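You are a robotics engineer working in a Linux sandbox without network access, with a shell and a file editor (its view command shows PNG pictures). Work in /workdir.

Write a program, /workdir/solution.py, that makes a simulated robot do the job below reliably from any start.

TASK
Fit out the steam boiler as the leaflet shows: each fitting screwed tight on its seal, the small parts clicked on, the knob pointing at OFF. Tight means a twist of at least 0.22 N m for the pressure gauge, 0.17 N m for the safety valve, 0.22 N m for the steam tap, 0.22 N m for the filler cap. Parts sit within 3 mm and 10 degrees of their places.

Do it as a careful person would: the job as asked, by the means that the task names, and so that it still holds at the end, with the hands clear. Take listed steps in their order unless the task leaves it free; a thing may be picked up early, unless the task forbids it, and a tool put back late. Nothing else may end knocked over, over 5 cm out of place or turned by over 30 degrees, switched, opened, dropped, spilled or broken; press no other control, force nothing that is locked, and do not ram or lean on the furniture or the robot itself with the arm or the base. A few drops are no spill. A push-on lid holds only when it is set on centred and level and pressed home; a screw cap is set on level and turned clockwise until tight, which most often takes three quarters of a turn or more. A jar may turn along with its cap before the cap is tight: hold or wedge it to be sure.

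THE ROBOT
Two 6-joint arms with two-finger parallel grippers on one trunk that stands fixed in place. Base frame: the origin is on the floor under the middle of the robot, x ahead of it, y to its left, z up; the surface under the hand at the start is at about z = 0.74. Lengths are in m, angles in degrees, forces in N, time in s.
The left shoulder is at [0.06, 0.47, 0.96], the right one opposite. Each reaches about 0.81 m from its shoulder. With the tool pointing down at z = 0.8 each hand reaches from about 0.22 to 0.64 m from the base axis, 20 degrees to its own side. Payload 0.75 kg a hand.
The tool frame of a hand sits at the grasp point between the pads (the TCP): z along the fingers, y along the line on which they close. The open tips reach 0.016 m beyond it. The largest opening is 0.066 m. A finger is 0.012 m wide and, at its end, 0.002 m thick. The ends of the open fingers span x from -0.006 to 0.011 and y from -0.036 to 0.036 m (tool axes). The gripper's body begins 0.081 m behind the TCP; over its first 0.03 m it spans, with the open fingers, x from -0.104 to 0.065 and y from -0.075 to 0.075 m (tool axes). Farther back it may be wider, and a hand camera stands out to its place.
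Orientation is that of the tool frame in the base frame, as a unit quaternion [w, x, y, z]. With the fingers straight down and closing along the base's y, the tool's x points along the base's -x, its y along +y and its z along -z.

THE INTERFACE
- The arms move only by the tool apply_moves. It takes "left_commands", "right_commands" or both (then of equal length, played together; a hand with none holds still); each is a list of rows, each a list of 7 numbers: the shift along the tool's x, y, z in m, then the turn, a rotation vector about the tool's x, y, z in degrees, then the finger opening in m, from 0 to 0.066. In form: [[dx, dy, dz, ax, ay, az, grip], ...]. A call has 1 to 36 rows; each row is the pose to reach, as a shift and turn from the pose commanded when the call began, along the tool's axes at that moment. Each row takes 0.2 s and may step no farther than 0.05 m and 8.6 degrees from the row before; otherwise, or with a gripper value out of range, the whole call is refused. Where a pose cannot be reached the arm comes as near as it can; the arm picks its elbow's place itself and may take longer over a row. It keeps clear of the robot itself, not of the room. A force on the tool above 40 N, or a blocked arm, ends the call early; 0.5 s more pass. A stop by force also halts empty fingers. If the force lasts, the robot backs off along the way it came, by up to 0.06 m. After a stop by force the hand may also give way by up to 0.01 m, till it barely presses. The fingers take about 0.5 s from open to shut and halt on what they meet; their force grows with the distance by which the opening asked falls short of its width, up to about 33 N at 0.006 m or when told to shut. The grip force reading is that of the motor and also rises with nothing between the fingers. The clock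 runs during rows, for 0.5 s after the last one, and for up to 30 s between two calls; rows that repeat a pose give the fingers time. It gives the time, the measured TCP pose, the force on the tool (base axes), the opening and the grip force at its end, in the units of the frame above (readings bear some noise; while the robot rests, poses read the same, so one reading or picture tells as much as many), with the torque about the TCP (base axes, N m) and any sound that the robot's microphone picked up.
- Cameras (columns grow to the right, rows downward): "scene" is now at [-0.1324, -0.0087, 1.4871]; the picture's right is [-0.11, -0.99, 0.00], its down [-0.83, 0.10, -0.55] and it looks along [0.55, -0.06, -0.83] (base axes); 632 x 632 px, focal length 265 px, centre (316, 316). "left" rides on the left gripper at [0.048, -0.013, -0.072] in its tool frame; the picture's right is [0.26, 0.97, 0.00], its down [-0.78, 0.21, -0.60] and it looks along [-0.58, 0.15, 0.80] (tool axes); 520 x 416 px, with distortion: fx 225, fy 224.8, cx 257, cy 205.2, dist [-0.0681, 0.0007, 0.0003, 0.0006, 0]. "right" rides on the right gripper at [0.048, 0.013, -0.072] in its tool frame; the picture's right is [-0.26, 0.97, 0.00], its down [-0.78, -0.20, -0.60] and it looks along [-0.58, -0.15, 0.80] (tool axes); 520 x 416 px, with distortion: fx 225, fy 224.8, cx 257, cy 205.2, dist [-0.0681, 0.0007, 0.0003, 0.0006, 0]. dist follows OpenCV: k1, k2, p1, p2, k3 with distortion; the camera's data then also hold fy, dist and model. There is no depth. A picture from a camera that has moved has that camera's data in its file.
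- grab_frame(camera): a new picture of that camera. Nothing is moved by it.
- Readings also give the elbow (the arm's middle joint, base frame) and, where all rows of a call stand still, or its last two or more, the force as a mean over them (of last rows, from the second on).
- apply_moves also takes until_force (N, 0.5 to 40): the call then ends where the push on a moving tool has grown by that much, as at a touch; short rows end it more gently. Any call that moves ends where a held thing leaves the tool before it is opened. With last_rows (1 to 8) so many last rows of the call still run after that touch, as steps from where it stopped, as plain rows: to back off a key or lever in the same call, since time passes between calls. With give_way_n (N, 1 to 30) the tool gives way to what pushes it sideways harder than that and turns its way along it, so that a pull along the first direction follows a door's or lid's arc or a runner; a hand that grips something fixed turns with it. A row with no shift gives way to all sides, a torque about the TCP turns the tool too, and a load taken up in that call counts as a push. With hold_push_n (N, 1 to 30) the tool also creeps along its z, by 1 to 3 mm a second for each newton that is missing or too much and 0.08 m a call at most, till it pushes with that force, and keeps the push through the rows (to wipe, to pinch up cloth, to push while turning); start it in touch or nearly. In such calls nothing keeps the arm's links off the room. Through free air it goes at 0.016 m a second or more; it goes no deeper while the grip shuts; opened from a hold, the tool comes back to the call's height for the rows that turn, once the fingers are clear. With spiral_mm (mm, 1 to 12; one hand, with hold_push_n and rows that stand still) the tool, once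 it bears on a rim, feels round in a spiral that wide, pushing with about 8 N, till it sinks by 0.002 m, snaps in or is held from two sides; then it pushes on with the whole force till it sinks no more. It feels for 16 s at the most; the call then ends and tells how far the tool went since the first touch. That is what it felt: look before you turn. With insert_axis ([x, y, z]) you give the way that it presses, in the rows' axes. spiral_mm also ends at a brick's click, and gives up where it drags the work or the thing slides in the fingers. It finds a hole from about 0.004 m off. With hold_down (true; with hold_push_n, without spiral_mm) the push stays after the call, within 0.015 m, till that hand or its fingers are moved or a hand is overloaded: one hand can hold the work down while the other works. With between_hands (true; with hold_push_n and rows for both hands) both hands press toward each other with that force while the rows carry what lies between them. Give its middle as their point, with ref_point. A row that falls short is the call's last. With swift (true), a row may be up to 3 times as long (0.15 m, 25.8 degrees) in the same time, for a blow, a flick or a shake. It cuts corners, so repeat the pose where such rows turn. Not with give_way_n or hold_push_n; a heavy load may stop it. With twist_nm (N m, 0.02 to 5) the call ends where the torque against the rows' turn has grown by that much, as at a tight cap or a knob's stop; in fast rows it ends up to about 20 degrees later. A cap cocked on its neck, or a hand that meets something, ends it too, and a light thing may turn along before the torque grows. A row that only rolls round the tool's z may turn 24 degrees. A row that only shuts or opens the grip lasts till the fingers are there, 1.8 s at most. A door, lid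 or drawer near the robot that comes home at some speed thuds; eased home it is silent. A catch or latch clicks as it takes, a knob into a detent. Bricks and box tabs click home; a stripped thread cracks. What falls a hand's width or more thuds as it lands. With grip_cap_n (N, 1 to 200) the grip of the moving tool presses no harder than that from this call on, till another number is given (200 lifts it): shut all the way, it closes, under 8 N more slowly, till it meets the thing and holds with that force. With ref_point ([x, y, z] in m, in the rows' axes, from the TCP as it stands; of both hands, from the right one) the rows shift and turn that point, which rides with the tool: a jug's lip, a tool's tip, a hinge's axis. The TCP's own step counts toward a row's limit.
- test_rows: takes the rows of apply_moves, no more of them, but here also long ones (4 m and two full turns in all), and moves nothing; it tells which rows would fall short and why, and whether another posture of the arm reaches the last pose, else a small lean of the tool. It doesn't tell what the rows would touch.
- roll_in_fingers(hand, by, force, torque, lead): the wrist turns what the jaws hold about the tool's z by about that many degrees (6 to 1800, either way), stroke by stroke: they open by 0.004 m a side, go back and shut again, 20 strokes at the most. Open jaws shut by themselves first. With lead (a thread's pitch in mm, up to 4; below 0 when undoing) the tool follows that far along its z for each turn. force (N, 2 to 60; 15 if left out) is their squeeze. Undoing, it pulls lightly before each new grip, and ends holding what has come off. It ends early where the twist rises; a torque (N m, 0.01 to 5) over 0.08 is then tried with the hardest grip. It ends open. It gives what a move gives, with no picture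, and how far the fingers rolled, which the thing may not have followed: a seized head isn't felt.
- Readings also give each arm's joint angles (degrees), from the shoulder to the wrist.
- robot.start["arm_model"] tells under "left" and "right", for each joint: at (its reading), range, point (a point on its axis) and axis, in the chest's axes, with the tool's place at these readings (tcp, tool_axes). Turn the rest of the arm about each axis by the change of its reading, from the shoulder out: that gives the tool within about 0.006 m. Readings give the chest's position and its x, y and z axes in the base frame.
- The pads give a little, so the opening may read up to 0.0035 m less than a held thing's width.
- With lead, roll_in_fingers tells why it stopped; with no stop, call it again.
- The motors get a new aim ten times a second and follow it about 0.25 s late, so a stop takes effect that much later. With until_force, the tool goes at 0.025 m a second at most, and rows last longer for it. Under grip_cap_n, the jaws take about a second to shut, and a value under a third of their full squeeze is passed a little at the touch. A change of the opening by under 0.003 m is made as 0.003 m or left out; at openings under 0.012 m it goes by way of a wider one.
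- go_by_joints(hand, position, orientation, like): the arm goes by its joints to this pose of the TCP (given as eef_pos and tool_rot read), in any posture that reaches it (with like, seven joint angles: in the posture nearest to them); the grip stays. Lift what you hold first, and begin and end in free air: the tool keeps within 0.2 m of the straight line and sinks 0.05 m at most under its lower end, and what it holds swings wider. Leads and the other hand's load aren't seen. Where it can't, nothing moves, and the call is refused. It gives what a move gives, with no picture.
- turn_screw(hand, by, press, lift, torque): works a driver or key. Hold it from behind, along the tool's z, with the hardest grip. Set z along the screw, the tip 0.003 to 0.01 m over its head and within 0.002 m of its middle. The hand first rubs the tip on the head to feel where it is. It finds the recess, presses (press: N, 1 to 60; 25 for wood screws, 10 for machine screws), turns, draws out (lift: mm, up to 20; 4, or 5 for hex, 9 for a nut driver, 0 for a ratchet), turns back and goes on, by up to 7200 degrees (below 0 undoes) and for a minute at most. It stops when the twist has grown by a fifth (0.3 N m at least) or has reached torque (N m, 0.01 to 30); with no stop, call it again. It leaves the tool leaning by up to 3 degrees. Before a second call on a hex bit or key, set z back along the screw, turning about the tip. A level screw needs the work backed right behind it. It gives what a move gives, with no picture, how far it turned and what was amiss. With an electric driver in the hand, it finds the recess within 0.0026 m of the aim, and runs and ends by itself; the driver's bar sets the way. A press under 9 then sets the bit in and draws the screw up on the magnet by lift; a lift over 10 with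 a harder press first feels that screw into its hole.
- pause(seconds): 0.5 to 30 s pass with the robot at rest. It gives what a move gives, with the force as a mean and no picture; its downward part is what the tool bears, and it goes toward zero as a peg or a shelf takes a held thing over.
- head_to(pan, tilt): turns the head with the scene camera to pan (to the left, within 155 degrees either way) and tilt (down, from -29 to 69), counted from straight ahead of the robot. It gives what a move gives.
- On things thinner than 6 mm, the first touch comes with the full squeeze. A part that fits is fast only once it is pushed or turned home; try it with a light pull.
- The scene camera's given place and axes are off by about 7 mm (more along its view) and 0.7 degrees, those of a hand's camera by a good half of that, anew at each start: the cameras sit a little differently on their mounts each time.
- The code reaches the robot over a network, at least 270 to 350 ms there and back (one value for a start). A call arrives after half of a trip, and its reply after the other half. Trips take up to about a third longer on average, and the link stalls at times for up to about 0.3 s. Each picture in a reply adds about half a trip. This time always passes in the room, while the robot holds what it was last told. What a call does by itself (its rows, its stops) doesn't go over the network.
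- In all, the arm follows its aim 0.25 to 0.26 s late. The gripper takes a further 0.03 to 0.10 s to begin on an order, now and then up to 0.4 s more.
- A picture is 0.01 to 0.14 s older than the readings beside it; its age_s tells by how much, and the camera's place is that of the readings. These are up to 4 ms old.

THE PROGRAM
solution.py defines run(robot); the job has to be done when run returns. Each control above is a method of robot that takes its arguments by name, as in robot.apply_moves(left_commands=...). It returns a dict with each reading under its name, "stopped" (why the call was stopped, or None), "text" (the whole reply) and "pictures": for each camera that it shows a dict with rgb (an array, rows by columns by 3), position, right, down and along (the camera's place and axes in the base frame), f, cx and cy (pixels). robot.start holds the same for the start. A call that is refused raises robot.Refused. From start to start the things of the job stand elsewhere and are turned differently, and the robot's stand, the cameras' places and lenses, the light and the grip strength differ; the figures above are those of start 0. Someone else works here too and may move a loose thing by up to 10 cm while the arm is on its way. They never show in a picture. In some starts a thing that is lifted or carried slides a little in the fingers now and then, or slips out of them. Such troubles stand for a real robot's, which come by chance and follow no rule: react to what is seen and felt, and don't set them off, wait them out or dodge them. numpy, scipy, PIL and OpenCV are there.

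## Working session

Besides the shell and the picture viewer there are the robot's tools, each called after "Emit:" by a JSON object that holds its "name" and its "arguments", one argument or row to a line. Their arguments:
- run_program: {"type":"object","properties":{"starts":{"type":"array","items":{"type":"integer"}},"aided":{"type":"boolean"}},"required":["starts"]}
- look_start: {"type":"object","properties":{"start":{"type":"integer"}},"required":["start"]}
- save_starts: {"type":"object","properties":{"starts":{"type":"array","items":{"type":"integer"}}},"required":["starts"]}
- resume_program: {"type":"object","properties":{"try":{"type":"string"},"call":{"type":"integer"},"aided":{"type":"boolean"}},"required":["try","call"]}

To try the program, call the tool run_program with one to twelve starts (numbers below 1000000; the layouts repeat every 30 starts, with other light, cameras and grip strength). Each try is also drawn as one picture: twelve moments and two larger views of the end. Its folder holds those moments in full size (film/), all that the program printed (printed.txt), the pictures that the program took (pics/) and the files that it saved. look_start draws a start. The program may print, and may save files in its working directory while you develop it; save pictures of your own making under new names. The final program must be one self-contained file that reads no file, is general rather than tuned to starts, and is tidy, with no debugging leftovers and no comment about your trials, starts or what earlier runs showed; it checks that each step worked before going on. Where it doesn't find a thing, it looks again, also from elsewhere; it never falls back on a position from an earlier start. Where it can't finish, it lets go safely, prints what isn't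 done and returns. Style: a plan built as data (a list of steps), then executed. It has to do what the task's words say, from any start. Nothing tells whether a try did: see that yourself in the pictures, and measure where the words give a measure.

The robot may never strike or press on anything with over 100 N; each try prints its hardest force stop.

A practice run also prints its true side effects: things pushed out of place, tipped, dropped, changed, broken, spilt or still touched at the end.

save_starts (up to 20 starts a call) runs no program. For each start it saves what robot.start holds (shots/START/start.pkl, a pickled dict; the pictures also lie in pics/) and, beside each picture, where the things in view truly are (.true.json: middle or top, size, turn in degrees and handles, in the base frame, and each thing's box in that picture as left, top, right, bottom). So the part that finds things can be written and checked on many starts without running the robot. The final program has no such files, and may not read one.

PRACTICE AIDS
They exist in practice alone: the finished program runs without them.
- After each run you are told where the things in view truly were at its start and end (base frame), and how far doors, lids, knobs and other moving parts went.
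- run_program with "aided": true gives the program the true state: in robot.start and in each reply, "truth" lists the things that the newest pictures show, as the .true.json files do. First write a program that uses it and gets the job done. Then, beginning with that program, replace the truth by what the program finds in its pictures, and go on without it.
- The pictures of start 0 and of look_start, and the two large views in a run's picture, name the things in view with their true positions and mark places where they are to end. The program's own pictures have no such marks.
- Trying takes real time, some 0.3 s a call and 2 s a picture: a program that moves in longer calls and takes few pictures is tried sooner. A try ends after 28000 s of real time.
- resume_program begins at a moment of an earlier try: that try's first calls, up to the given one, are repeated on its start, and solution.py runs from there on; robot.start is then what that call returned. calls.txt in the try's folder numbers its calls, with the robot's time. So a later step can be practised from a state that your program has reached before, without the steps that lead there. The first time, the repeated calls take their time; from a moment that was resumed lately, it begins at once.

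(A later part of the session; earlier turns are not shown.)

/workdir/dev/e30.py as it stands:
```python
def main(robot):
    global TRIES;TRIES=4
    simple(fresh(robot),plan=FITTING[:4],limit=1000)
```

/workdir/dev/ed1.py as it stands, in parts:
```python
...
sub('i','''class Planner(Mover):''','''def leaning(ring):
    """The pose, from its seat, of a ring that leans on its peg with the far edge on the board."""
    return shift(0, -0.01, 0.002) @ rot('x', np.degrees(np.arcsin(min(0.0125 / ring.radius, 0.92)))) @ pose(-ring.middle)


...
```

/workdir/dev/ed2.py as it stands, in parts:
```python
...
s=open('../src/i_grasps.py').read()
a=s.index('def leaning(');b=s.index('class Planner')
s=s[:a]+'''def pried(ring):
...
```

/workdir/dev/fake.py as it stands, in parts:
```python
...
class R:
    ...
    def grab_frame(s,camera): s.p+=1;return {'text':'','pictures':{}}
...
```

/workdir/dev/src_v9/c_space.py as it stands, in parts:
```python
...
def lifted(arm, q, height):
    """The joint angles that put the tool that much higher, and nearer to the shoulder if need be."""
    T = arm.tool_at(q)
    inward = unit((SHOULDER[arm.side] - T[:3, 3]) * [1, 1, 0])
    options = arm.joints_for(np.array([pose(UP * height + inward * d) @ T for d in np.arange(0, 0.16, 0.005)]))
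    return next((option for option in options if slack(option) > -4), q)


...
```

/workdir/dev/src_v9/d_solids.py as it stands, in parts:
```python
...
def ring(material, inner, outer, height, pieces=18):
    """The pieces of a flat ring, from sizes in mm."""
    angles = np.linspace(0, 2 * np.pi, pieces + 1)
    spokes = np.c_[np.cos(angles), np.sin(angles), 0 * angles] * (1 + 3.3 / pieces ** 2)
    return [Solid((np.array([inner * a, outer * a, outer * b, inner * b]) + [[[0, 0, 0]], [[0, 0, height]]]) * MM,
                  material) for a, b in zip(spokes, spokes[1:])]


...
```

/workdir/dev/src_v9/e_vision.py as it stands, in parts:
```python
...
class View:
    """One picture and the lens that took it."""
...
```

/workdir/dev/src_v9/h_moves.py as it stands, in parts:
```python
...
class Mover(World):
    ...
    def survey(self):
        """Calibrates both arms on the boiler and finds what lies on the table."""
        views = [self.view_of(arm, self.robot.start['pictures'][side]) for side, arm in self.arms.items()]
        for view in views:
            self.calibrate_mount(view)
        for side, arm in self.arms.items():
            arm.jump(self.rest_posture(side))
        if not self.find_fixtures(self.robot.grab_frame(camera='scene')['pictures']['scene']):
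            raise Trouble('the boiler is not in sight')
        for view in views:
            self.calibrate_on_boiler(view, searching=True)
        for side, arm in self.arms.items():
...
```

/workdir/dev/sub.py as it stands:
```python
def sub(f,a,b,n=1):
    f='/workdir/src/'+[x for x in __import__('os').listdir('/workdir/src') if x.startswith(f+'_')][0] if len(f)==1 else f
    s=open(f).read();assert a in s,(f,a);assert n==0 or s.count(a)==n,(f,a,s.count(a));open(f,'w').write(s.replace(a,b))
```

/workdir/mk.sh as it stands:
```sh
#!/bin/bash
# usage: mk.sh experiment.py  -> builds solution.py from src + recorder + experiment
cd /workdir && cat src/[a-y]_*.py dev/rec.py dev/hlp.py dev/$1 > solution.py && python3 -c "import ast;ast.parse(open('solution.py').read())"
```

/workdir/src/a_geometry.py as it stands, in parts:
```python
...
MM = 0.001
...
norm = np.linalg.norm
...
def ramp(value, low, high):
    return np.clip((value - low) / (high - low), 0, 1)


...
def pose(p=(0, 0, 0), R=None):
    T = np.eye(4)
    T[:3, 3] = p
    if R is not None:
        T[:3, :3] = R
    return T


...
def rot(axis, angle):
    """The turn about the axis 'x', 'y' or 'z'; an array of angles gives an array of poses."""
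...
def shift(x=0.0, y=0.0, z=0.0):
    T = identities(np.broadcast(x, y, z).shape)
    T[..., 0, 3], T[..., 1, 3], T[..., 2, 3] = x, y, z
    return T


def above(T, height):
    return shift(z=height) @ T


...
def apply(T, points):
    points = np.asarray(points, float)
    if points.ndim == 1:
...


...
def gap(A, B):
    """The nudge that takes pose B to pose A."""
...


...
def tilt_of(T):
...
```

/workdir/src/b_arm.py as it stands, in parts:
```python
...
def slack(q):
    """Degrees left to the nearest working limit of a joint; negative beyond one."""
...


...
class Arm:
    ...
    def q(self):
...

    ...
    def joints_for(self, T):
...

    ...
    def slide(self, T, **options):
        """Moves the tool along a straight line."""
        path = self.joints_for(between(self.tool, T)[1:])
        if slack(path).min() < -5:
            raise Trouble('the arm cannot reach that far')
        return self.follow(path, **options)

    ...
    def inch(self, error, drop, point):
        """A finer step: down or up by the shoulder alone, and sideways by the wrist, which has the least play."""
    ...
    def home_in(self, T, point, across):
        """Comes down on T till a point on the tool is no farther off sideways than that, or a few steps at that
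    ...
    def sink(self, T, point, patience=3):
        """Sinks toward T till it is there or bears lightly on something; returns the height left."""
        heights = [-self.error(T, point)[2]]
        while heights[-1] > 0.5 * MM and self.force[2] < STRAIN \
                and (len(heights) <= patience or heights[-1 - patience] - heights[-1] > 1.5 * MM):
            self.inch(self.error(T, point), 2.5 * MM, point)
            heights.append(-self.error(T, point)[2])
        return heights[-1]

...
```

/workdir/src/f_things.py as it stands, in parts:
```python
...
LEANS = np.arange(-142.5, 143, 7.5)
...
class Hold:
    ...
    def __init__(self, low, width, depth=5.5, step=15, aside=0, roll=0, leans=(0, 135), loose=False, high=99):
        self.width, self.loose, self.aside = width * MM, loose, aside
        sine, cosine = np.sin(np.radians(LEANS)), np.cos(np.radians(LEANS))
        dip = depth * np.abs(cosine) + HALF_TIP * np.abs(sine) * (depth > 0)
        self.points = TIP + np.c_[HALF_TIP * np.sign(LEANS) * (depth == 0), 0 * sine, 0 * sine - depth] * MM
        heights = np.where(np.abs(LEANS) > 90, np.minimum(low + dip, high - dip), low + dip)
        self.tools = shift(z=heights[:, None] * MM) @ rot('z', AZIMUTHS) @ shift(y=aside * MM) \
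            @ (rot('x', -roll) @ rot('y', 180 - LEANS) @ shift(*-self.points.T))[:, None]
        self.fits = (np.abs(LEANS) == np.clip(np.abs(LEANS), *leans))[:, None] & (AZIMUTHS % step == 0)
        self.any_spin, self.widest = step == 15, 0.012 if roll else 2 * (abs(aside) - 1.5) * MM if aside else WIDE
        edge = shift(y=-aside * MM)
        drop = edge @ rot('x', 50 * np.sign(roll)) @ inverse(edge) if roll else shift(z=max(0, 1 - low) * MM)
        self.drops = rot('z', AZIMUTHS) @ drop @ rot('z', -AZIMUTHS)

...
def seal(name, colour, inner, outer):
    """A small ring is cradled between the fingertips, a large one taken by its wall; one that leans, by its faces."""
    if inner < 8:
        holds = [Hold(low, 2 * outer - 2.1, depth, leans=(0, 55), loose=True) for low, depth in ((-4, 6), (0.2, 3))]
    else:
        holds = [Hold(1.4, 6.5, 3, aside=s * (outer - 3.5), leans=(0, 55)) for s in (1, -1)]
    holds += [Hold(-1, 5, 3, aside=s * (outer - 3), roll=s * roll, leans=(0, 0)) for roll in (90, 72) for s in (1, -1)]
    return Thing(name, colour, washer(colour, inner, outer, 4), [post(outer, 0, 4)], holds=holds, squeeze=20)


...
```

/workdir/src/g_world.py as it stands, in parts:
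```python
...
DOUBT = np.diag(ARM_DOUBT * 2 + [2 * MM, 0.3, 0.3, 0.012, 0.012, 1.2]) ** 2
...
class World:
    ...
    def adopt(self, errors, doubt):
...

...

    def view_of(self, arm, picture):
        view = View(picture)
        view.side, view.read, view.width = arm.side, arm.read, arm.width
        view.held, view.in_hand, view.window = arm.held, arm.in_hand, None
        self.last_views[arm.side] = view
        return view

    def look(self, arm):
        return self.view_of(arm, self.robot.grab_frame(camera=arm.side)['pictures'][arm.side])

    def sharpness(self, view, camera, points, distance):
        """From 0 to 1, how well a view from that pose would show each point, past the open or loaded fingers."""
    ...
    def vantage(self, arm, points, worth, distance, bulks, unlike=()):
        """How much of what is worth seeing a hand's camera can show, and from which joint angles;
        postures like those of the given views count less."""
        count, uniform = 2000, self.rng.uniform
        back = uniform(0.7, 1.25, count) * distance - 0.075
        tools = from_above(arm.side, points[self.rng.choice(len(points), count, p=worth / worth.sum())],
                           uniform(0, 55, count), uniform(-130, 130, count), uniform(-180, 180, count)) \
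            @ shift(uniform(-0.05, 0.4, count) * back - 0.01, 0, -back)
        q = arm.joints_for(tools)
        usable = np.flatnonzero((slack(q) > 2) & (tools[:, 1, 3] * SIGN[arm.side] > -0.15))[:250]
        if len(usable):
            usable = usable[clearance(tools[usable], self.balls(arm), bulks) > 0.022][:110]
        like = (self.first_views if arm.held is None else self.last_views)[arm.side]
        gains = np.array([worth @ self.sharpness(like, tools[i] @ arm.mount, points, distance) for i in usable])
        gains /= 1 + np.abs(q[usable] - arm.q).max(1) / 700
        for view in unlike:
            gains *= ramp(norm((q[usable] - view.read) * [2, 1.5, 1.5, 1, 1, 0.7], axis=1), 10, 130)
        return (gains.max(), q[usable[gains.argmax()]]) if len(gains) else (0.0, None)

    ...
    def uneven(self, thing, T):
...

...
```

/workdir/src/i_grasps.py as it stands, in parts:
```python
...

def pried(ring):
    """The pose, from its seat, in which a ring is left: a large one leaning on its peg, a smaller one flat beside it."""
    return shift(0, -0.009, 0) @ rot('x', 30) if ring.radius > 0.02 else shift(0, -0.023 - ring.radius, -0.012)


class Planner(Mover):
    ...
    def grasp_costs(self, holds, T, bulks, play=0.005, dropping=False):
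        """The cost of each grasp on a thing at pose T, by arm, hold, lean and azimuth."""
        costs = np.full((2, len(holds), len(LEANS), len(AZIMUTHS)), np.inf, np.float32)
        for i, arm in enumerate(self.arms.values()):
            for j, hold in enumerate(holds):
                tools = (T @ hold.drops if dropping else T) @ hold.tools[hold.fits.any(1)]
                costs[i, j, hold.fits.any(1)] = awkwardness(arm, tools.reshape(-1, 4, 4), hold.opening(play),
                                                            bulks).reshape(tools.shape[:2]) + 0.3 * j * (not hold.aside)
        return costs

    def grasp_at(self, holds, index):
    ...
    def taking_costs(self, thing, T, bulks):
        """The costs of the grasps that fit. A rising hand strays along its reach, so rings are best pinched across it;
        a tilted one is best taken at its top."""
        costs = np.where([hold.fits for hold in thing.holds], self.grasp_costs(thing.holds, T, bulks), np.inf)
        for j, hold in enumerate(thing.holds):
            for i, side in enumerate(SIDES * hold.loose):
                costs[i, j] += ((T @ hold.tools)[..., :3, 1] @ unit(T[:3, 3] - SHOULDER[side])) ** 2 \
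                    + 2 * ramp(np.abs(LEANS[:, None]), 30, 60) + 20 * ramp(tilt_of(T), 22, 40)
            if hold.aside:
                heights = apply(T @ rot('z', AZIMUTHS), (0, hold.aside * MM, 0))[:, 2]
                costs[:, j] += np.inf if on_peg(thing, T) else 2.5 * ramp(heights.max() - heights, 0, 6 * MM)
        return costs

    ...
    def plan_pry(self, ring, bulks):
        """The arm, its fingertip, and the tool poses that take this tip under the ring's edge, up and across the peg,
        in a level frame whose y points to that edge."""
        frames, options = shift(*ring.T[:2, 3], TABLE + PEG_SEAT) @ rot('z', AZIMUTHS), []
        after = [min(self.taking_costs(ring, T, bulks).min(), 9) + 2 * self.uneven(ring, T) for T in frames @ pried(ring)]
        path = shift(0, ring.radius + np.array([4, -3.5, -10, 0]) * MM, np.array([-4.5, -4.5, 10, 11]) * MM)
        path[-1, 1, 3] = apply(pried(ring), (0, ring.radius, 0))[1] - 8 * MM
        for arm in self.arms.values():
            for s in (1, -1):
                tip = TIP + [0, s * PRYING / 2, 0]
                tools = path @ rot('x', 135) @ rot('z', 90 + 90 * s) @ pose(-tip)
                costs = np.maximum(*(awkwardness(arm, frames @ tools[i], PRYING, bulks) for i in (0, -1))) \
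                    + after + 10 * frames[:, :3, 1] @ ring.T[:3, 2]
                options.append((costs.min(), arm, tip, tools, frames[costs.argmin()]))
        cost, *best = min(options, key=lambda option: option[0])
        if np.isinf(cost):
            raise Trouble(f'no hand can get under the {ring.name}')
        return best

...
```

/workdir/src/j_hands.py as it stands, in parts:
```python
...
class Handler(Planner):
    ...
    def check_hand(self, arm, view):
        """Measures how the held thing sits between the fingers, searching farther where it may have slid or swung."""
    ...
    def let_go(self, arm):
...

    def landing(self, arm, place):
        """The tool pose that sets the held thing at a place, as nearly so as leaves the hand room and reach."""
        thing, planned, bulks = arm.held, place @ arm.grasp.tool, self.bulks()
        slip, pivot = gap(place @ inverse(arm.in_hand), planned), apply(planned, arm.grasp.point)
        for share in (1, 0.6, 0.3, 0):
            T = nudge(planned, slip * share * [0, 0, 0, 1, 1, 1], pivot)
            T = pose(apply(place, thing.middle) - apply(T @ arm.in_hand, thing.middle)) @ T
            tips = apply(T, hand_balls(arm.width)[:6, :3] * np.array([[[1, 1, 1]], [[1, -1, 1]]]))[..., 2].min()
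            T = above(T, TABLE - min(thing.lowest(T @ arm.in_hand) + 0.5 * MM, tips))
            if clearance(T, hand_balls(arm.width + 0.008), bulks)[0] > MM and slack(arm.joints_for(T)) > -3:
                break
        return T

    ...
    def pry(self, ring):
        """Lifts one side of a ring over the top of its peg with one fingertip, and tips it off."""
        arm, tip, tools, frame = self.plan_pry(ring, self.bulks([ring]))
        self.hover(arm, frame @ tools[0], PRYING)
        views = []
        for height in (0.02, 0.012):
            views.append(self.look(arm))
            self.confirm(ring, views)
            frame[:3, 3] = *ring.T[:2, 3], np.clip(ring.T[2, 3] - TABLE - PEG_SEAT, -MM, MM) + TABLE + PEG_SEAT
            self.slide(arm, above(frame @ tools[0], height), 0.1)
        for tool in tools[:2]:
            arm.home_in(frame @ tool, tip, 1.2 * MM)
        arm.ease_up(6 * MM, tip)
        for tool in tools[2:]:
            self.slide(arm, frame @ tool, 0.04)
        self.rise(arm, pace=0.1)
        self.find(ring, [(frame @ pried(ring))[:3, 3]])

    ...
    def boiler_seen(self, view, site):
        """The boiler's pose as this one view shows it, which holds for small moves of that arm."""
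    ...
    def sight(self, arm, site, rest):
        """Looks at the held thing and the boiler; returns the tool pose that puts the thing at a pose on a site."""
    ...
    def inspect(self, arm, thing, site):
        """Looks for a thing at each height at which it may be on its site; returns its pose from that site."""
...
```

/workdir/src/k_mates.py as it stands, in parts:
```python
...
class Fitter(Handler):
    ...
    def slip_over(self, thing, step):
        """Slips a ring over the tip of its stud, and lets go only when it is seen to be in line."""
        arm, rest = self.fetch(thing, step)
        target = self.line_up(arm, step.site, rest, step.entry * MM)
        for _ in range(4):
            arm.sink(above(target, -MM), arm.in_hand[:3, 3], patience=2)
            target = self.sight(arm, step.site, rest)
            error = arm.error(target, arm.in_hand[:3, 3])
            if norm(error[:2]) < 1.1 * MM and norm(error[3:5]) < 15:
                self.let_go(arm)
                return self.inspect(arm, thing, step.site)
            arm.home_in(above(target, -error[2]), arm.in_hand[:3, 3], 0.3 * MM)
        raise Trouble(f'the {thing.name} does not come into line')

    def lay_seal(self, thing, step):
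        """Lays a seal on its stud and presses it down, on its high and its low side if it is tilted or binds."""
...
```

```bash
cd /workdir/dev && cat > ed4.py <<'EOF'
from sub import sub
sub('i','''    """The pose, from its seat, in which a ring is left: a large one leaning on its peg, a smaller one flat beside it."""
    return shift(0, -0.009, 0) @ rot('x', 30) if ring.radius > 0.02 else shift(0, -0.023 - ring.radius, -0.012)
''','''    """The pose, from its seat, of a ring that leans on its peg with the far edge on the board."""
    return shift(0, -0.008, 0) @ rot('x', np.degrees(np.arcsin(min(0.0127 / ring.radius, 0.92))))
''')
sub('i',"def pried(","def leaning(")
sub('i','''        after = [min(self.taking_costs(ring, T, bulks).min(), 9) + 2 * self.uneven(ring, T) for T in frames @ pried(ring)]
''','''        after = [min(self.taking_costs(ring, T, bulks).min(), 9) for T in frames @ leaning(ring)]
''')
sub('i',"np.array([4, -3.5, -10, 0]) * MM","np.array([4, -3.5, -10, -18]) * MM")
sub('i',"        path[-1, 1, 3] = apply(pried(ring), (0, ring.radius, 0))[1] - 8 * MM\n","")
sub('j',"[(frame @ pried(ring))[:3, 3]])","[ring.centre])")
sub('f',"roll=s * roll, leans=(0, 0)) for roll in (90, 72) for s in (1, -1)]","roll=s * 72, leans=(0, 0)) for s in (1, -1)]")
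sub('f',"0.012 if roll else","0.015 if roll else")
sub('f',"rot('x', 50 * np.sign(roll))","rot('x', roll / 2)")
sub('f',"self.width, self.loose, self.aside = width * MM, loose, aside","self.width, self.loose, self.aside, self.roll = width * MM, loose, aside, roll")
sub('j',"        for share in (1, 0.6, 0.3, 0):","        for share in (0,) if arm.grasp.hold.roll else (1, 0.6, 0.3, 0):")
sub('j',"slack(arm.joints_for(T)) > -3:","slack(arm.joints_for(T)) > 2:")
sub('b',"        if slack(path).min() < -5:","        if slack(path).min() < min(-5, slack(self.q) - 1):")
sub('b',"            self.inch(self.error(T, point), 2.5 * MM, point)","            self.inch(self.error(T, point), np.clip(heights[-1], 1.2 * MM, 2.5 * MM), point)")
sub('i',"bulks).reshape(tools.shape[:2]) + 0.3 * j * (not hold.aside)\n","bulks).reshape(tools.shape[:2]) + 0.3 * j * (not hold.aside)\n                costs[i, j] += 0.8 * hold.loose * ramp(np.abs(LEANS[:, None]), 30, 50)\n")
sub('i',''' ** 2 \\
                    + 2 * ramp(np.abs(LEANS[:, None]), 30, 60) + 20 * ramp(tilt_of(T), 22, 40)''',''' ** 2 \\
                    + 20 * ramp(tilt_of(T), 22, 40)''')
sub('c',"    return next((option for option in options if slack(option) > -4), q)","    return next((option for option in options if slack(option) > -4 and option[2] > min(q[2] - 8, 45)), q)")
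sub('g',"(slack(q) > 2) & (tools","(slack(q) > 2) & (q[:, 2] > 48) & (tools")
sub('k','''            arm.sink(above(target, -MM), arm.in_hand[:3, 3], patience=2)
            target = self.sight(arm, step.site, rest)
            error = arm.error(target, arm.in_hand[:3, 3])
            if norm(error[:2]) < 1.1 * MM and norm(error[3:5]) < 15:
                self.let_go(arm)
                return self.inspect(arm, thing, step.site)
            arm.home_in(above(target, -error[2]), arm.in_hand[:3, 3], 0.3 * MM)
''','''            arm.sink(above(target, -MM), arm.in_hand[:3, 3], patience=2)
            view = self.look(arm)
            self.check_hand(arm, view)
            error = gap(self.boiler_seen(view, step.site) @ rest, arm.tool @ arm.in_hand)
            if norm(error[:2]) < 1.1 * MM and norm(error[3:5]) < 21:
                self.let_go(arm)
                return self.inspect(arm, thing, step.site)
            target = pose(error[:3]) @ arm.tool
            arm.home_in(above(target, -error[2]), arm.in_hand[:3, 3], 0.3 * MM)
''')
sub('h',"        views = [self.view_of(arm, self.robot.start['pictures'][side]) for side, arm in self.arms.items()]\n",
"        self.adopt(np.zeros(len(DOUBT)), DOUBT)\n        views = [self.look(arm) for arm in self.arms.values()]\n")
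sub('g','''    def view_of(self, arm, picture):
        view = View(picture)
''','''    def look(self, arm):
        view = View(self.robot.grab_frame(camera=arm.side)['pictures'][arm.side])
''')
sub('g','''    def look(self, arm):
        return self.view_of(arm, self.robot.grab_frame(camera=arm.side)['pictures'][arm.side])

''','')
EOF
python3 ed4.py && cd .. && grep -n "view_of" dev/*.py | head; ./mk.sh e30.py
```

```text
dev/ed4.py:45:sub('h',"        views = [self.view_of(arm, self.robot.start['pictures'][side]) for side, arm in self.arms.items()]\n",
dev/ed4.py:47:sub('g','''    def view_of(self, arm, picture):
dev/ed4.py:53:        return self.view_of(arm, self.robot.grab_frame(camera=arm.side)['pictures'][arm.side])
dev/fits.py:16:    arm=W.arms[p[1]];arm.take_reading(p[3]);return W.view_of(arm,p[2])
dev/t13.py:9:        W.arms[c].take_reading(o);v=W.view_of(W.arms[c],p)
dev/t14.py:9:        W.arms[c].take_reading(o);v=W.view_of(W.arms[c],p)
dev/t15.py:9:        W.arms[c].take_reading(o);v=W.view_of(W.arms[c],p);ALL.append(v)
dev/t49.py:11:    p=[p for p in P if p[0]<i][-1];arm=W.arms[p[1]];arm.take_reading(p[3]);return W.view_of(arm,p[2]),f,p[4]
dev/t77.py:6:        a=W.arms[c];a.take_reading(last);v=W.view_of(a,p);out.append(v)
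```

Emit:
{"name": "run_program", "arguments": {
  "starts": [61,62,63,65,66,69,70,73],
  "aided": true
}}

```text
start 61: the program ran to its end; ended at 679 s after 410 calls; force stops 0; side effects: none; picture: runs/082_start61/film.png
truly, at the start (base frame, m): black seal middle [0.584, 0.378, 0.764], turned -89.0 degrees; strainer middle [0.413, 0.493, 0.759], turned 38.0 degrees; pressure gauge middle [0.33, -0.059, 0.762], turned 100.0 degrees; safety valve middle [0.553, -0.322, 0.762], turned -156.0 degrees; filler cap middle [0.459, -0.173, 0.763], turned 165.0 degrees; red handwheel middle [0.369, 0.024, 0.748], turned -173.0 degrees; red lamp lens middle [0.399, 0.274, 0.748], turned -76.0 degrees; green lamp lens middle [0.341, 0.134, 0.748], turned -123.0 degrees; heat knob middle [0.592, -0.402, 0.75], turned -164.0 degrees; blue outlet stopper middle [0.361, -0.346, 0.75], turned -136.0 degrees; stopper stand middle [0.355, -0.155, 0.75], turned -90.0 degrees
truly, at the end (base frame, m): blue seal middle [0.545, 0.156, 0.847], turned 32.0 degrees; red seal middle [0.545, 0.055, 0.847], turned -90.0 degrees; green seal middle [0.546, -0.045, 0.847], turned 104.0 degrees; black seal middle [0.453, 0.154, 0.847], turned -178.0 degrees; strainer middle [0.413, 0.493, 0.759], turned 38.0 degrees; pressure gauge middle [0.33, -0.059, 0.762], turned 100.0 degrees; safety valve middle [0.553, -0.322, 0.762], turned -156.0 degrees; steam tap middle [0.631, -0.042, 0.751], turned 135.0 degrees; filler cap middle [0.459, -0.173, 0.763], turned 165.0 degrees; red handwheel middle [0.369, 0.024, 0.748], turned -173.0 degrees; green lamp lens middle [0.341, 0.134, 0.748], turned -123.0 degrees; heat knob middle [0.592, -0.402, 0.75], turned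 -164.0 degrees; blue outlet stopper middle [0.361, -0.346, 0.75], turned -136.0 degrees; stopper stand middle [0.355, -0.155, 0.75], turned -90.0 degrees; seal board middle [0.554, 0.417, 0.754], turned -87.0 degrees
END t679 cpu 71 c410

start 62: the program ran to its end; ended at 1002 s after 549 calls; force stops 0; side effects: none; picture: runs/082_start62/film.png
truly, at the start (base frame, m): red seal middle [0.566, 0.25, 0.764], turned -68.0 degrees; black seal middle [0.636, 0.278, 0.764], turned -68.0 degrees; strainer middle [0.333, 0.272, 0.759], turned -127.0 degrees; pressure gauge middle [0.337, -0.143, 0.762], turned 113.0 degrees; safety valve middle [0.58, -0.449, 0.763], turned -31.0 degrees; steam tap middle [0.666, -0.078, 0.751], turned -86.0 degrees; filler cap middle [0.606, -0.383, 0.773], turned -116.0 degrees; red handwheel middle [0.528, -0.553, 0.748], turned -112.0 degrees; red lamp lens middle [0.327, 0.062, 0.748], turned -59.0 degrees; green lamp lens middle [0.562, 0.145, 0.748], turned 55.0 degrees; heat knob middle [0.336, -0.434, 0.75], turned 135.0 degrees; blue outlet stopper middle [0.421, -0.275, 0.75], turned 83.0 degrees; stopper stand middle [0.355, -0.255, 0.75], turned -90.0 degrees; fitting board middle [0.577, -0.393, 0.75], turned -90.0 degrees; seal board middle [0.59, 0.298, 0.754], turned -68.0 degrees
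truly, at the end (base frame, m): blue seal middle [0.544, 0.055, 0.847], turned -142.0 degrees; red seal middle [0.545, -0.045, 0.847], turned -127.0 degrees; green seal middle [0.545, -0.145, 0.847], turned -116.0 degrees; black seal middle [0.454, 0.054, 0.847], turned -42.0 degrees; strainer middle [0.333, 0.272, 0.759], turned -127.0 degrees; pressure gauge middle [0.337, -0.143, 0.762], turned 113.0 degrees; safety valve middle [0.58, -0.449, 0.763], turned -31.0 degrees; steam tap middle [0.666, -0.078, 0.751], turned -86.0 degrees; filler cap middle [0.606, -0.383, 0.773], turned -116.0 degrees; red handwheel middle [0.528, -0.553, 0.748], turned -112.0 degrees; red lamp lens middle [0.327, 0.062, 0.748], turned -59.0 degrees; green lamp lens middle [0.562, 0.145, 0.748], turned 55.0 degrees; heat knob middle [0.336, -0.434, 0.75], turned 135.0 degrees; blue outlet stopper middle [0.421, -0.275, 0.75], turned 83.0 degrees; stopper stand middle [0.355, -0.255, 0.75], turned -90.0 degrees; fitting board middle [0.577, -0.393, 0.75], turned -90.0 degrees
END t1001 cpu 99 c549 black seal +1; green seal +1

start 63: the program ran to its end; ended at 782 s after 481 calls; force stops 0; side effects: none; picture: runs/082_start63/film.png
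truly, at the start (base frame, m): blue seal middle [0.525, 0.284, 0.764], turned -96.0 degrees; red seal middle [0.518, 0.215, 0.764], turned -96.0 degrees; green seal middle [0.6, 0.277, 0.764], turned -96.0 degrees; black seal middle [0.593, 0.207, 0.764], turned -96.0 degrees; strainer middle [0.365, 0.198, 0.759], turned -171.0 degrees; pressure gauge middle [0.68, -0.437, 0.762], turned -82.0 degrees; safety valve middle [0.655, -0.26, 0.753], turned 134.0 degrees; steam tap middle [0.36, -0.508, 0.751], turned -130.0 degrees; filler cap middle [0.564, -0.52, 0.763], turned -152.0 degrees; red handwheel middle [0.465, -0.489, 0.748], turned -86.0 degrees; green lamp lens middle [0.403, 0.263, 0.748], turned -41.0 degrees; heat knob middle [0.363, -0.137, 0.75], turned -179.0 degrees; blue outlet stopper middle [0.347, 0.147, 0.75], turned 113.0 degrees; stopper stand middle [0.355, -0.255, 0.75], turned -90.0 degrees; seal board middle [0.561, 0.246, 0.754], turned -96.0 degrees; fitting board middle [0.537, -0.354, 0.75], turned -99.0 degrees
truly, at the end (base frame, m): blue seal middle [0.546, 0.054, 0.847], turned -171.0 degrees; red seal middle [0.545, -0.046, 0.847], turned -84.0 degrees; green seal middle [0.545, -0.144, 0.847], turned -142.0 degrees; black seal middle [0.454, 0.054, 0.847], turned 164.0 degrees; strainer middle [0.365, 0.198, 0.759], turned -171.0 degrees; pressure gauge middle [0.68, -0.437, 0.762], turned -82.0 degrees; safety valve middle [0.655, -0.26, 0.753], turned 134.0 degrees; steam tap middle [0.36, -0.508, 0.751], turned -130.0 degrees; filler cap middle [0.564, -0.52, 0.763], turned -152.0 degrees; red handwheel middle [0.465, -0.489, 0.748], turned -86.0 degrees; red lamp lens middle [0.48, 0.363, 0.748], turned 23.0 degrees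; green lamp lens middle [0.403, 0.263, 0.748], turned -41.0 degrees; heat knob middle [0.363, -0.137, 0.75], turned -179.0 degrees; blue outlet stopper middle [0.347, 0.147, 0.75], turned 113.0 degrees; stopper stand middle [0.355, -0.255, 0.75], turned -90.0 degrees; fitting board middle [0.537, -0.354, 0.75], turned -99.0 degrees
END t782 cpu 62 c481

start 65: the program ran to its end; ended at 870 s after 520 calls; force stops 0; side effects: none; picture: runs/082_start65/film.png
truly, at the start (base frame, m): blue seal middle [0.488, 0.408, 0.764], turned -101.0 degrees; red seal middle [0.475, 0.34, 0.764], turned -101.0 degrees; green seal middle [0.562, 0.394, 0.764], turned -101.0 degrees; black seal middle [0.549, 0.326, 0.764], turned -101.0 degrees; strainer middle [0.343, 0.398, 0.759], turned -115.0 degrees; pressure gauge middle [0.604, -0.074, 0.762], turned -105.0 degrees; safety valve middle [0.354, -0.378, 0.753], turned -91.0 degrees; steam tap middle [0.525, -0.177, 0.751], turned 84.0 degrees; filler cap middle [0.359, -0.439, 0.763], turned -54.0 degrees; red handwheel middle [0.306, -0.247, 0.748], turned 153.0 degrees; red lamp lens middle [0.296, 0.169, 0.748], turned 131.0 degrees; heat knob middle [0.724, -0.221, 0.75], turned 177.0 degrees; blue outlet stopper middle [0.383, -0.137, 0.75], turned 97.0 degrees; stopper stand middle [0.305, -0.155, 0.75], turned -90.0 degrees; fitting board middle [0.439, -0.294, 0.75], turned -81.0 degrees; seal board middle [0.521, 0.366, 0.754], turned -101.0 degrees
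truly, at the end (base frame, m): blue seal middle [0.494, 0.156, 0.847], turned 94.0 degrees; red seal middle [0.494, 0.056, 0.848], turned 93.0 degrees; green seal middle [0.496, -0.045, 0.847], turned 79.0 degrees; black seal middle [0.403, 0.154, 0.847], turned -70.0 degrees; strainer middle [0.343, 0.398, 0.759], turned -115.0 degrees; pressure gauge middle [0.604, -0.074, 0.762], turned -105.0 degrees; safety valve middle [0.354, -0.378, 0.753], turned -91.0 degrees; steam tap middle [0.525, -0.177, 0.751], turned 84.0 degrees; filler cap middle [0.359, -0.439, 0.763], turned -54.0 degrees; red handwheel middle [0.306, -0.247, 0.748], turned 153.0 degrees; red lamp lens middle [0.296, 0.169, 0.748], turned 131.0 degrees; green lamp lens middle [0.558, 0.152, 0.748], turned 33.0 degrees; heat knob middle [0.724, -0.221, 0.75], turned 177.0 degrees; blue outlet stopper middle [0.383, -0.137, 0.75], turned 97.0 degrees; fitting board middle [0.439, -0.294, 0.75], turned -81.0 degrees; seal board middle [0.519, 0.365, 0.754], turned -96.0 degrees
END t870 cpu 82 c520

start 66: the program ran to its end; ended at 1034 s after 569 calls; force stops 0; side effects: none; picture: runs/082_start66/film.png
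truly, at the start (base frame, m): blue seal middle [0.369, 0.36, 0.764], turned -82.0 degrees; red seal middle [0.379, 0.291, 0.764], turned -82.0 degrees; green seal middle [0.444, 0.371, 0.764], turned -82.0 degrees; black seal middle [0.453, 0.301, 0.764], turned -82.0 degrees; strainer middle [0.544, 0.359, 0.759], turned 143.0 degrees; pressure gauge middle [0.355, -0.367, 0.762], turned 95.0 degrees; safety valve middle [0.306, -0.061, 0.753], turned -47.0 degrees; steam tap middle [0.54, -0.257, 0.751], turned -2.0 degrees; filler cap middle [0.491, -0.14, 0.765], turned -169.0 degrees; red handwheel middle [0.359, -0.097, 0.748], turned -2.0 degrees; red lamp lens middle [0.606, 0.454, 0.748], turned 83.0 degrees; green lamp lens middle [0.337, 0.102, 0.748], turned 2.0 degrees; heat knob middle [0.454, -0.316, 0.75], turned -66.0 degrees; blue outlet stopper middle [0.436, -0.208, 0.75], turned -48.0 degrees; stopper stand middle [0.355, -0.155, 0.75], turned -90.0 degrees; seal board middle [0.414, 0.331, 0.754], turned -82.0 degrees
truly, at the end (base frame, m): blue seal middle [0.368, 0.357, 0.764], turned -85.0 degrees; red seal middle [0.374, 0.287, 0.764], turned -84.0 degrees; green seal middle [0.442, 0.364, 0.764], turned -85.0 degrees; black seal middle [0.452, 0.155, 0.847], turned 38.0 degrees; strainer middle [0.419, 0.483, 0.759], turned 1.0 degrees; pressure gauge middle [0.355, -0.367, 0.762], turned 95.0 degrees; safety valve middle [0.306, -0.061, 0.753], turned -47.0 degrees; steam tap middle [0.54, -0.257, 0.751], turned -2.0 degrees; filler cap middle [0.491, -0.14, 0.765], turned -169.0 degrees; red handwheel middle [0.359, -0.097, 0.748], turned -2.0 degrees; red lamp lens middle [0.606, 0.454, 0.748], turned 83.0 degrees; green lamp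 lens middle [0.337, 0.102, 0.748], turned 2.0 degrees; heat knob middle [0.454, -0.316, 0.75], turned -66.0 degrees; blue outlet stopper middle [0.436, -0.208, 0.75], turned -48.0 degrees; seal board middle [0.411, 0.326, 0.754], turned -84.0 degrees; stopper stand middle [0.355, -0.155, 0.75], turned -90.0 degrees
END t1034 cpu 174 c569 black seal +1

start 69: the program ran to its end; ended at 903 s after 519 calls; force stops 0; side effects: none; picture: runs/082_start69/film.png
truly, at the start (base frame, m): red seal middle [0.525, 0.375, 0.764], turned -107.0 degrees; black seal middle [0.597, 0.353, 0.764], turned -107.0 degrees; strainer middle [0.372, 0.312, 0.759], turned 167.0 degrees; pressure gauge middle [0.661, -0.211, 0.762], turned -45.0 degrees; safety valve middle [0.371, -0.292, 0.753], turned 14.0 degrees; steam tap middle [0.643, -0.147, 0.751], turned -45.0 degrees; filler cap middle [0.45, -0.418, 0.763], turned -107.0 degrees; red handwheel middle [0.421, -0.223, 0.748], turned 87.0 degrees; red lamp lens middle [0.307, 0.256, 0.748], turned 25.0 degrees; green lamp lens middle [0.352, 0.105, 0.748], turned -60.0 degrees; heat knob middle [0.636, -0.382, 0.75], turned -34.0 degrees; blue outlet stopper middle [0.379, -0.095, 0.75], turned -140.0 degrees; stopper stand middle [0.355, -0.155, 0.75], turned -90.0 degrees; seal board middle [0.574, 0.397, 0.754], turned -107.0 degrees; fitting board middle [0.55, -0.255, 0.75], turned -90.0 degrees
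truly, at the end (base frame, m): blue seal middle [0.546, 0.155, 0.847], turned 11.0 degrees; red seal middle [0.545, 0.055, 0.847], turned -104.0 degrees; green seal middle [0.545, -0.044, 0.847], turned -125.0 degrees; black seal middle [0.452, 0.156, 0.847], turned -118.0 degrees; strainer middle [0.372, 0.312, 0.759], turned 167.0 degrees; pressure gauge middle [0.661, -0.211, 0.762], turned -45.0 degrees; safety valve middle [0.371, -0.292, 0.753], turned 14.0 degrees; steam tap middle [0.643, -0.147, 0.751], turned -45.0 degrees; filler cap middle [0.45, -0.418, 0.763], turned -107.0 degrees; red handwheel middle [0.421, -0.223, 0.748], turned 87.0 degrees; red lamp lens middle [0.307, 0.256, 0.748], turned 25.0 degrees; green lamp lens middle [0.352, 0.105, 0.748], turned -60.0 degrees; heat knob middle [0.636, -0.382, 0.75], turned -34.0 degrees; blue outlet stopper middle [0.379, -0.095, 0.75], turned -140.0 degrees; seal board middle [0.552, 0.347, 0.754], turned -112.0 degrees; stopper stand middle [0.355, -0.155, 0.75], turned -90.0 degrees
END t902 cpu 95 c519 green seal +1; red seal +1

start 70: the program ran to its end; ended at 889 s after 529 calls; force stops 0; side effects: none; picture: runs/082_start70/film.png
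truly, at the start (base frame, m): red seal middle [0.502, 0.353, 0.764], turned -61.0 degrees; green seal middle [0.534, 0.45, 0.764], turned -61.0 degrees; black seal middle [0.568, 0.389, 0.764], turned -61.0 degrees; strainer middle [0.369, 0.337, 0.759], turned -24.0 degrees; pressure gauge middle [0.592, 0.012, 0.762], turned -103.0 degrees; safety valve middle [0.572, -0.233, 0.752], turned 31.0 degrees; steam tap middle [0.469, -0.135, 0.751], turned -77.0 degrees; filler cap middle [0.573, -0.137, 0.763], turned 34.0 degrees; red handwheel middle [0.374, -0.155, 0.748], turned 66.0 degrees; green lamp lens middle [0.27, 0.321, 0.748], turned -57.0 degrees; heat knob middle [0.311, -0.331, 0.75], turned -123.0 degrees; blue outlet stopper middle [0.301, -0.256, 0.75], turned -141.0 degrees; stopper stand middle [0.305, -0.155, 0.75], turned -90.0 degrees; seal board middle [0.52, 0.403, 0.754], turned -61.0 degrees; fitting board middle [0.476, -0.292, 0.75], turned -78.0 degrees; leaflet middle [0.754, 0.072, 0.873], turned -87.0 degrees
truly, at the end (base frame, m): blue seal middle [0.496, 0.154, 0.847], turned 46.0 degrees; red seal middle [0.495, 0.056, 0.847], turned -161.0 degrees; green seal middle [0.494, -0.046, 0.847], turned 104.0 degrees; black seal middle [0.404, 0.155, 0.847], turned 176.0 degrees; strainer middle [0.369, 0.337, 0.759], turned -24.0 degrees; pressure gauge middle [0.592, 0.012, 0.762], turned -103.0 degrees; safety valve middle [0.572, -0.233, 0.752], turned 31.0 degrees; steam tap middle [0.469, -0.135, 0.751], turned -77.0 degrees; filler cap middle [0.573, -0.137, 0.763], turned 34.0 degrees; red handwheel middle [0.374, -0.155, 0.748], turned 66.0 degrees; red lamp lens middle [0.597, 0.178, 0.748], turned 93.0 degrees;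 green lamp lens middle [0.27, 0.321, 0.748], turned -57.0 degrees; heat knob middle [0.311, -0.331, 0.75], turned -123.0 degrees; blue outlet stopper middle [0.301, -0.256, 0.75], turned -141.0 degrees; seal board middle [0.522, 0.404, 0.754], turned -57.0 degrees; fitting board middle [0.476, -0.292, 0.75], turned -78.0 degrees
END t889 cpu 103 c529 black seal +1; green seal +2

start 73: the program ran to its end; ended at 897 s after 532 calls; force stops 0; side effects: none; picture: runs/082_start73/film.png
truly, at the start (base frame, m): blue seal middle [0.466, 0.304, 0.764], turned -96.0 degrees; red seal middle [0.46, 0.234, 0.764], turned -96.0 degrees; green seal middle [0.541, 0.296, 0.764], turned -96.0 degrees; black seal middle [0.534, 0.227, 0.764], turned -96.0 degrees; strainer middle [0.274, 0.373, 0.759], turned 41.0 degrees; pressure gauge middle [0.711, -0.369, 0.762], turned -5.0 degrees; safety valve middle [0.575, -0.265, 0.758], turned 86.0 degrees; steam tap middle [0.482, -0.289, 0.761], turned 127.0 degrees; filler cap middle [0.566, -0.499, 0.763], turned 171.0 degrees; red handwheel middle [0.352, -0.327, 0.748], turned 49.0 degrees; red lamp lens middle [0.374, 0.172, 0.748], turned 49.0 degrees; green lamp lens middle [0.596, 0.124, 0.748], turned 55.0 degrees; heat knob middle [0.338, -0.476, 0.75], turned 135.0 degrees; blue outlet stopper middle [0.586, -0.189, 0.75], turned -80.0 degrees; fitting board middle [0.5, -0.355, 0.75], turned -90.0 degrees; stopper stand middle [0.305, -0.255, 0.75], turned -90.0 degrees
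truly, at the end (base frame, m): blue seal middle [0.495, 0.055, 0.847], turned 91.0 degrees; red seal middle [0.495, -0.046, 0.847], turned -140.0 degrees; green seal middle [0.494, -0.146, 0.847], turned 47.0 degrees; black seal middle [0.403, 0.055, 0.847], turned -72.0 degrees; strainer middle [0.274, 0.373, 0.759], turned 41.0 degrees; pressure gauge middle [0.711, -0.369, 0.762], turned -5.0 degrees; safety valve middle [0.575, -0.265, 0.758], turned 86.0 degrees; steam tap middle [0.482, -0.289, 0.761], turned 127.0 degrees; filler cap middle [0.566, -0.499, 0.763], turned 171.0 degrees; red handwheel middle [0.352, -0.327, 0.748], turned 49.0 degrees; red lamp lens middle [0.374, 0.172, 0.748], turned 49.0 degrees; green lamp lens middle [0.596, 0.124, 0.748], turned 55.0 degrees; heat knob middle [0.338, -0.476, 0.75], turned 135.0 degrees; blue outlet stopper middle [0.586, -0.189, 0.75], turned -80.0 degrees; stopper stand middle [0.305, -0.255, 0.75], turned -90.0 degrees; fitting board middle [0.5, -0.355, 0.75], turned -90.0 degrees
END t897 cpu 85 c532
```

```bash
cd /workdir && cp -r src dev/src_v10 && wc -l src/* && cd dev && python3 br.py 082 66 | cut -c1-220 | head -120
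```

```text
   113 src/a_geometry.py
   299 src/b_arm.py
   132 src/c_space.py
   137 src/d_solids.py
   211 src/e_vision.py
   201 src/f_things.py
   361 src/g_world.py
   103 src/h_moves.py
   203 src/i_grasps.py
   324 src/j_hands.py
   255 src/k_mates.py
    25 src/l_plan.py
    15 src/m_run.py
  2379 total
#66
 black seal: c54 pry764/29 c82 l0@0 H set759/0 c111 l0@0 H set759/0 c137 l0@0 H set759/0 c164 l0@0 H set759/0 c190 l0@0 H set759/0 c216 l0@0 H set759/0 c240 l0@0 H set759/0 c269 l0@0 H set759/0 c295 l0@0 H set759/0 c325 
```

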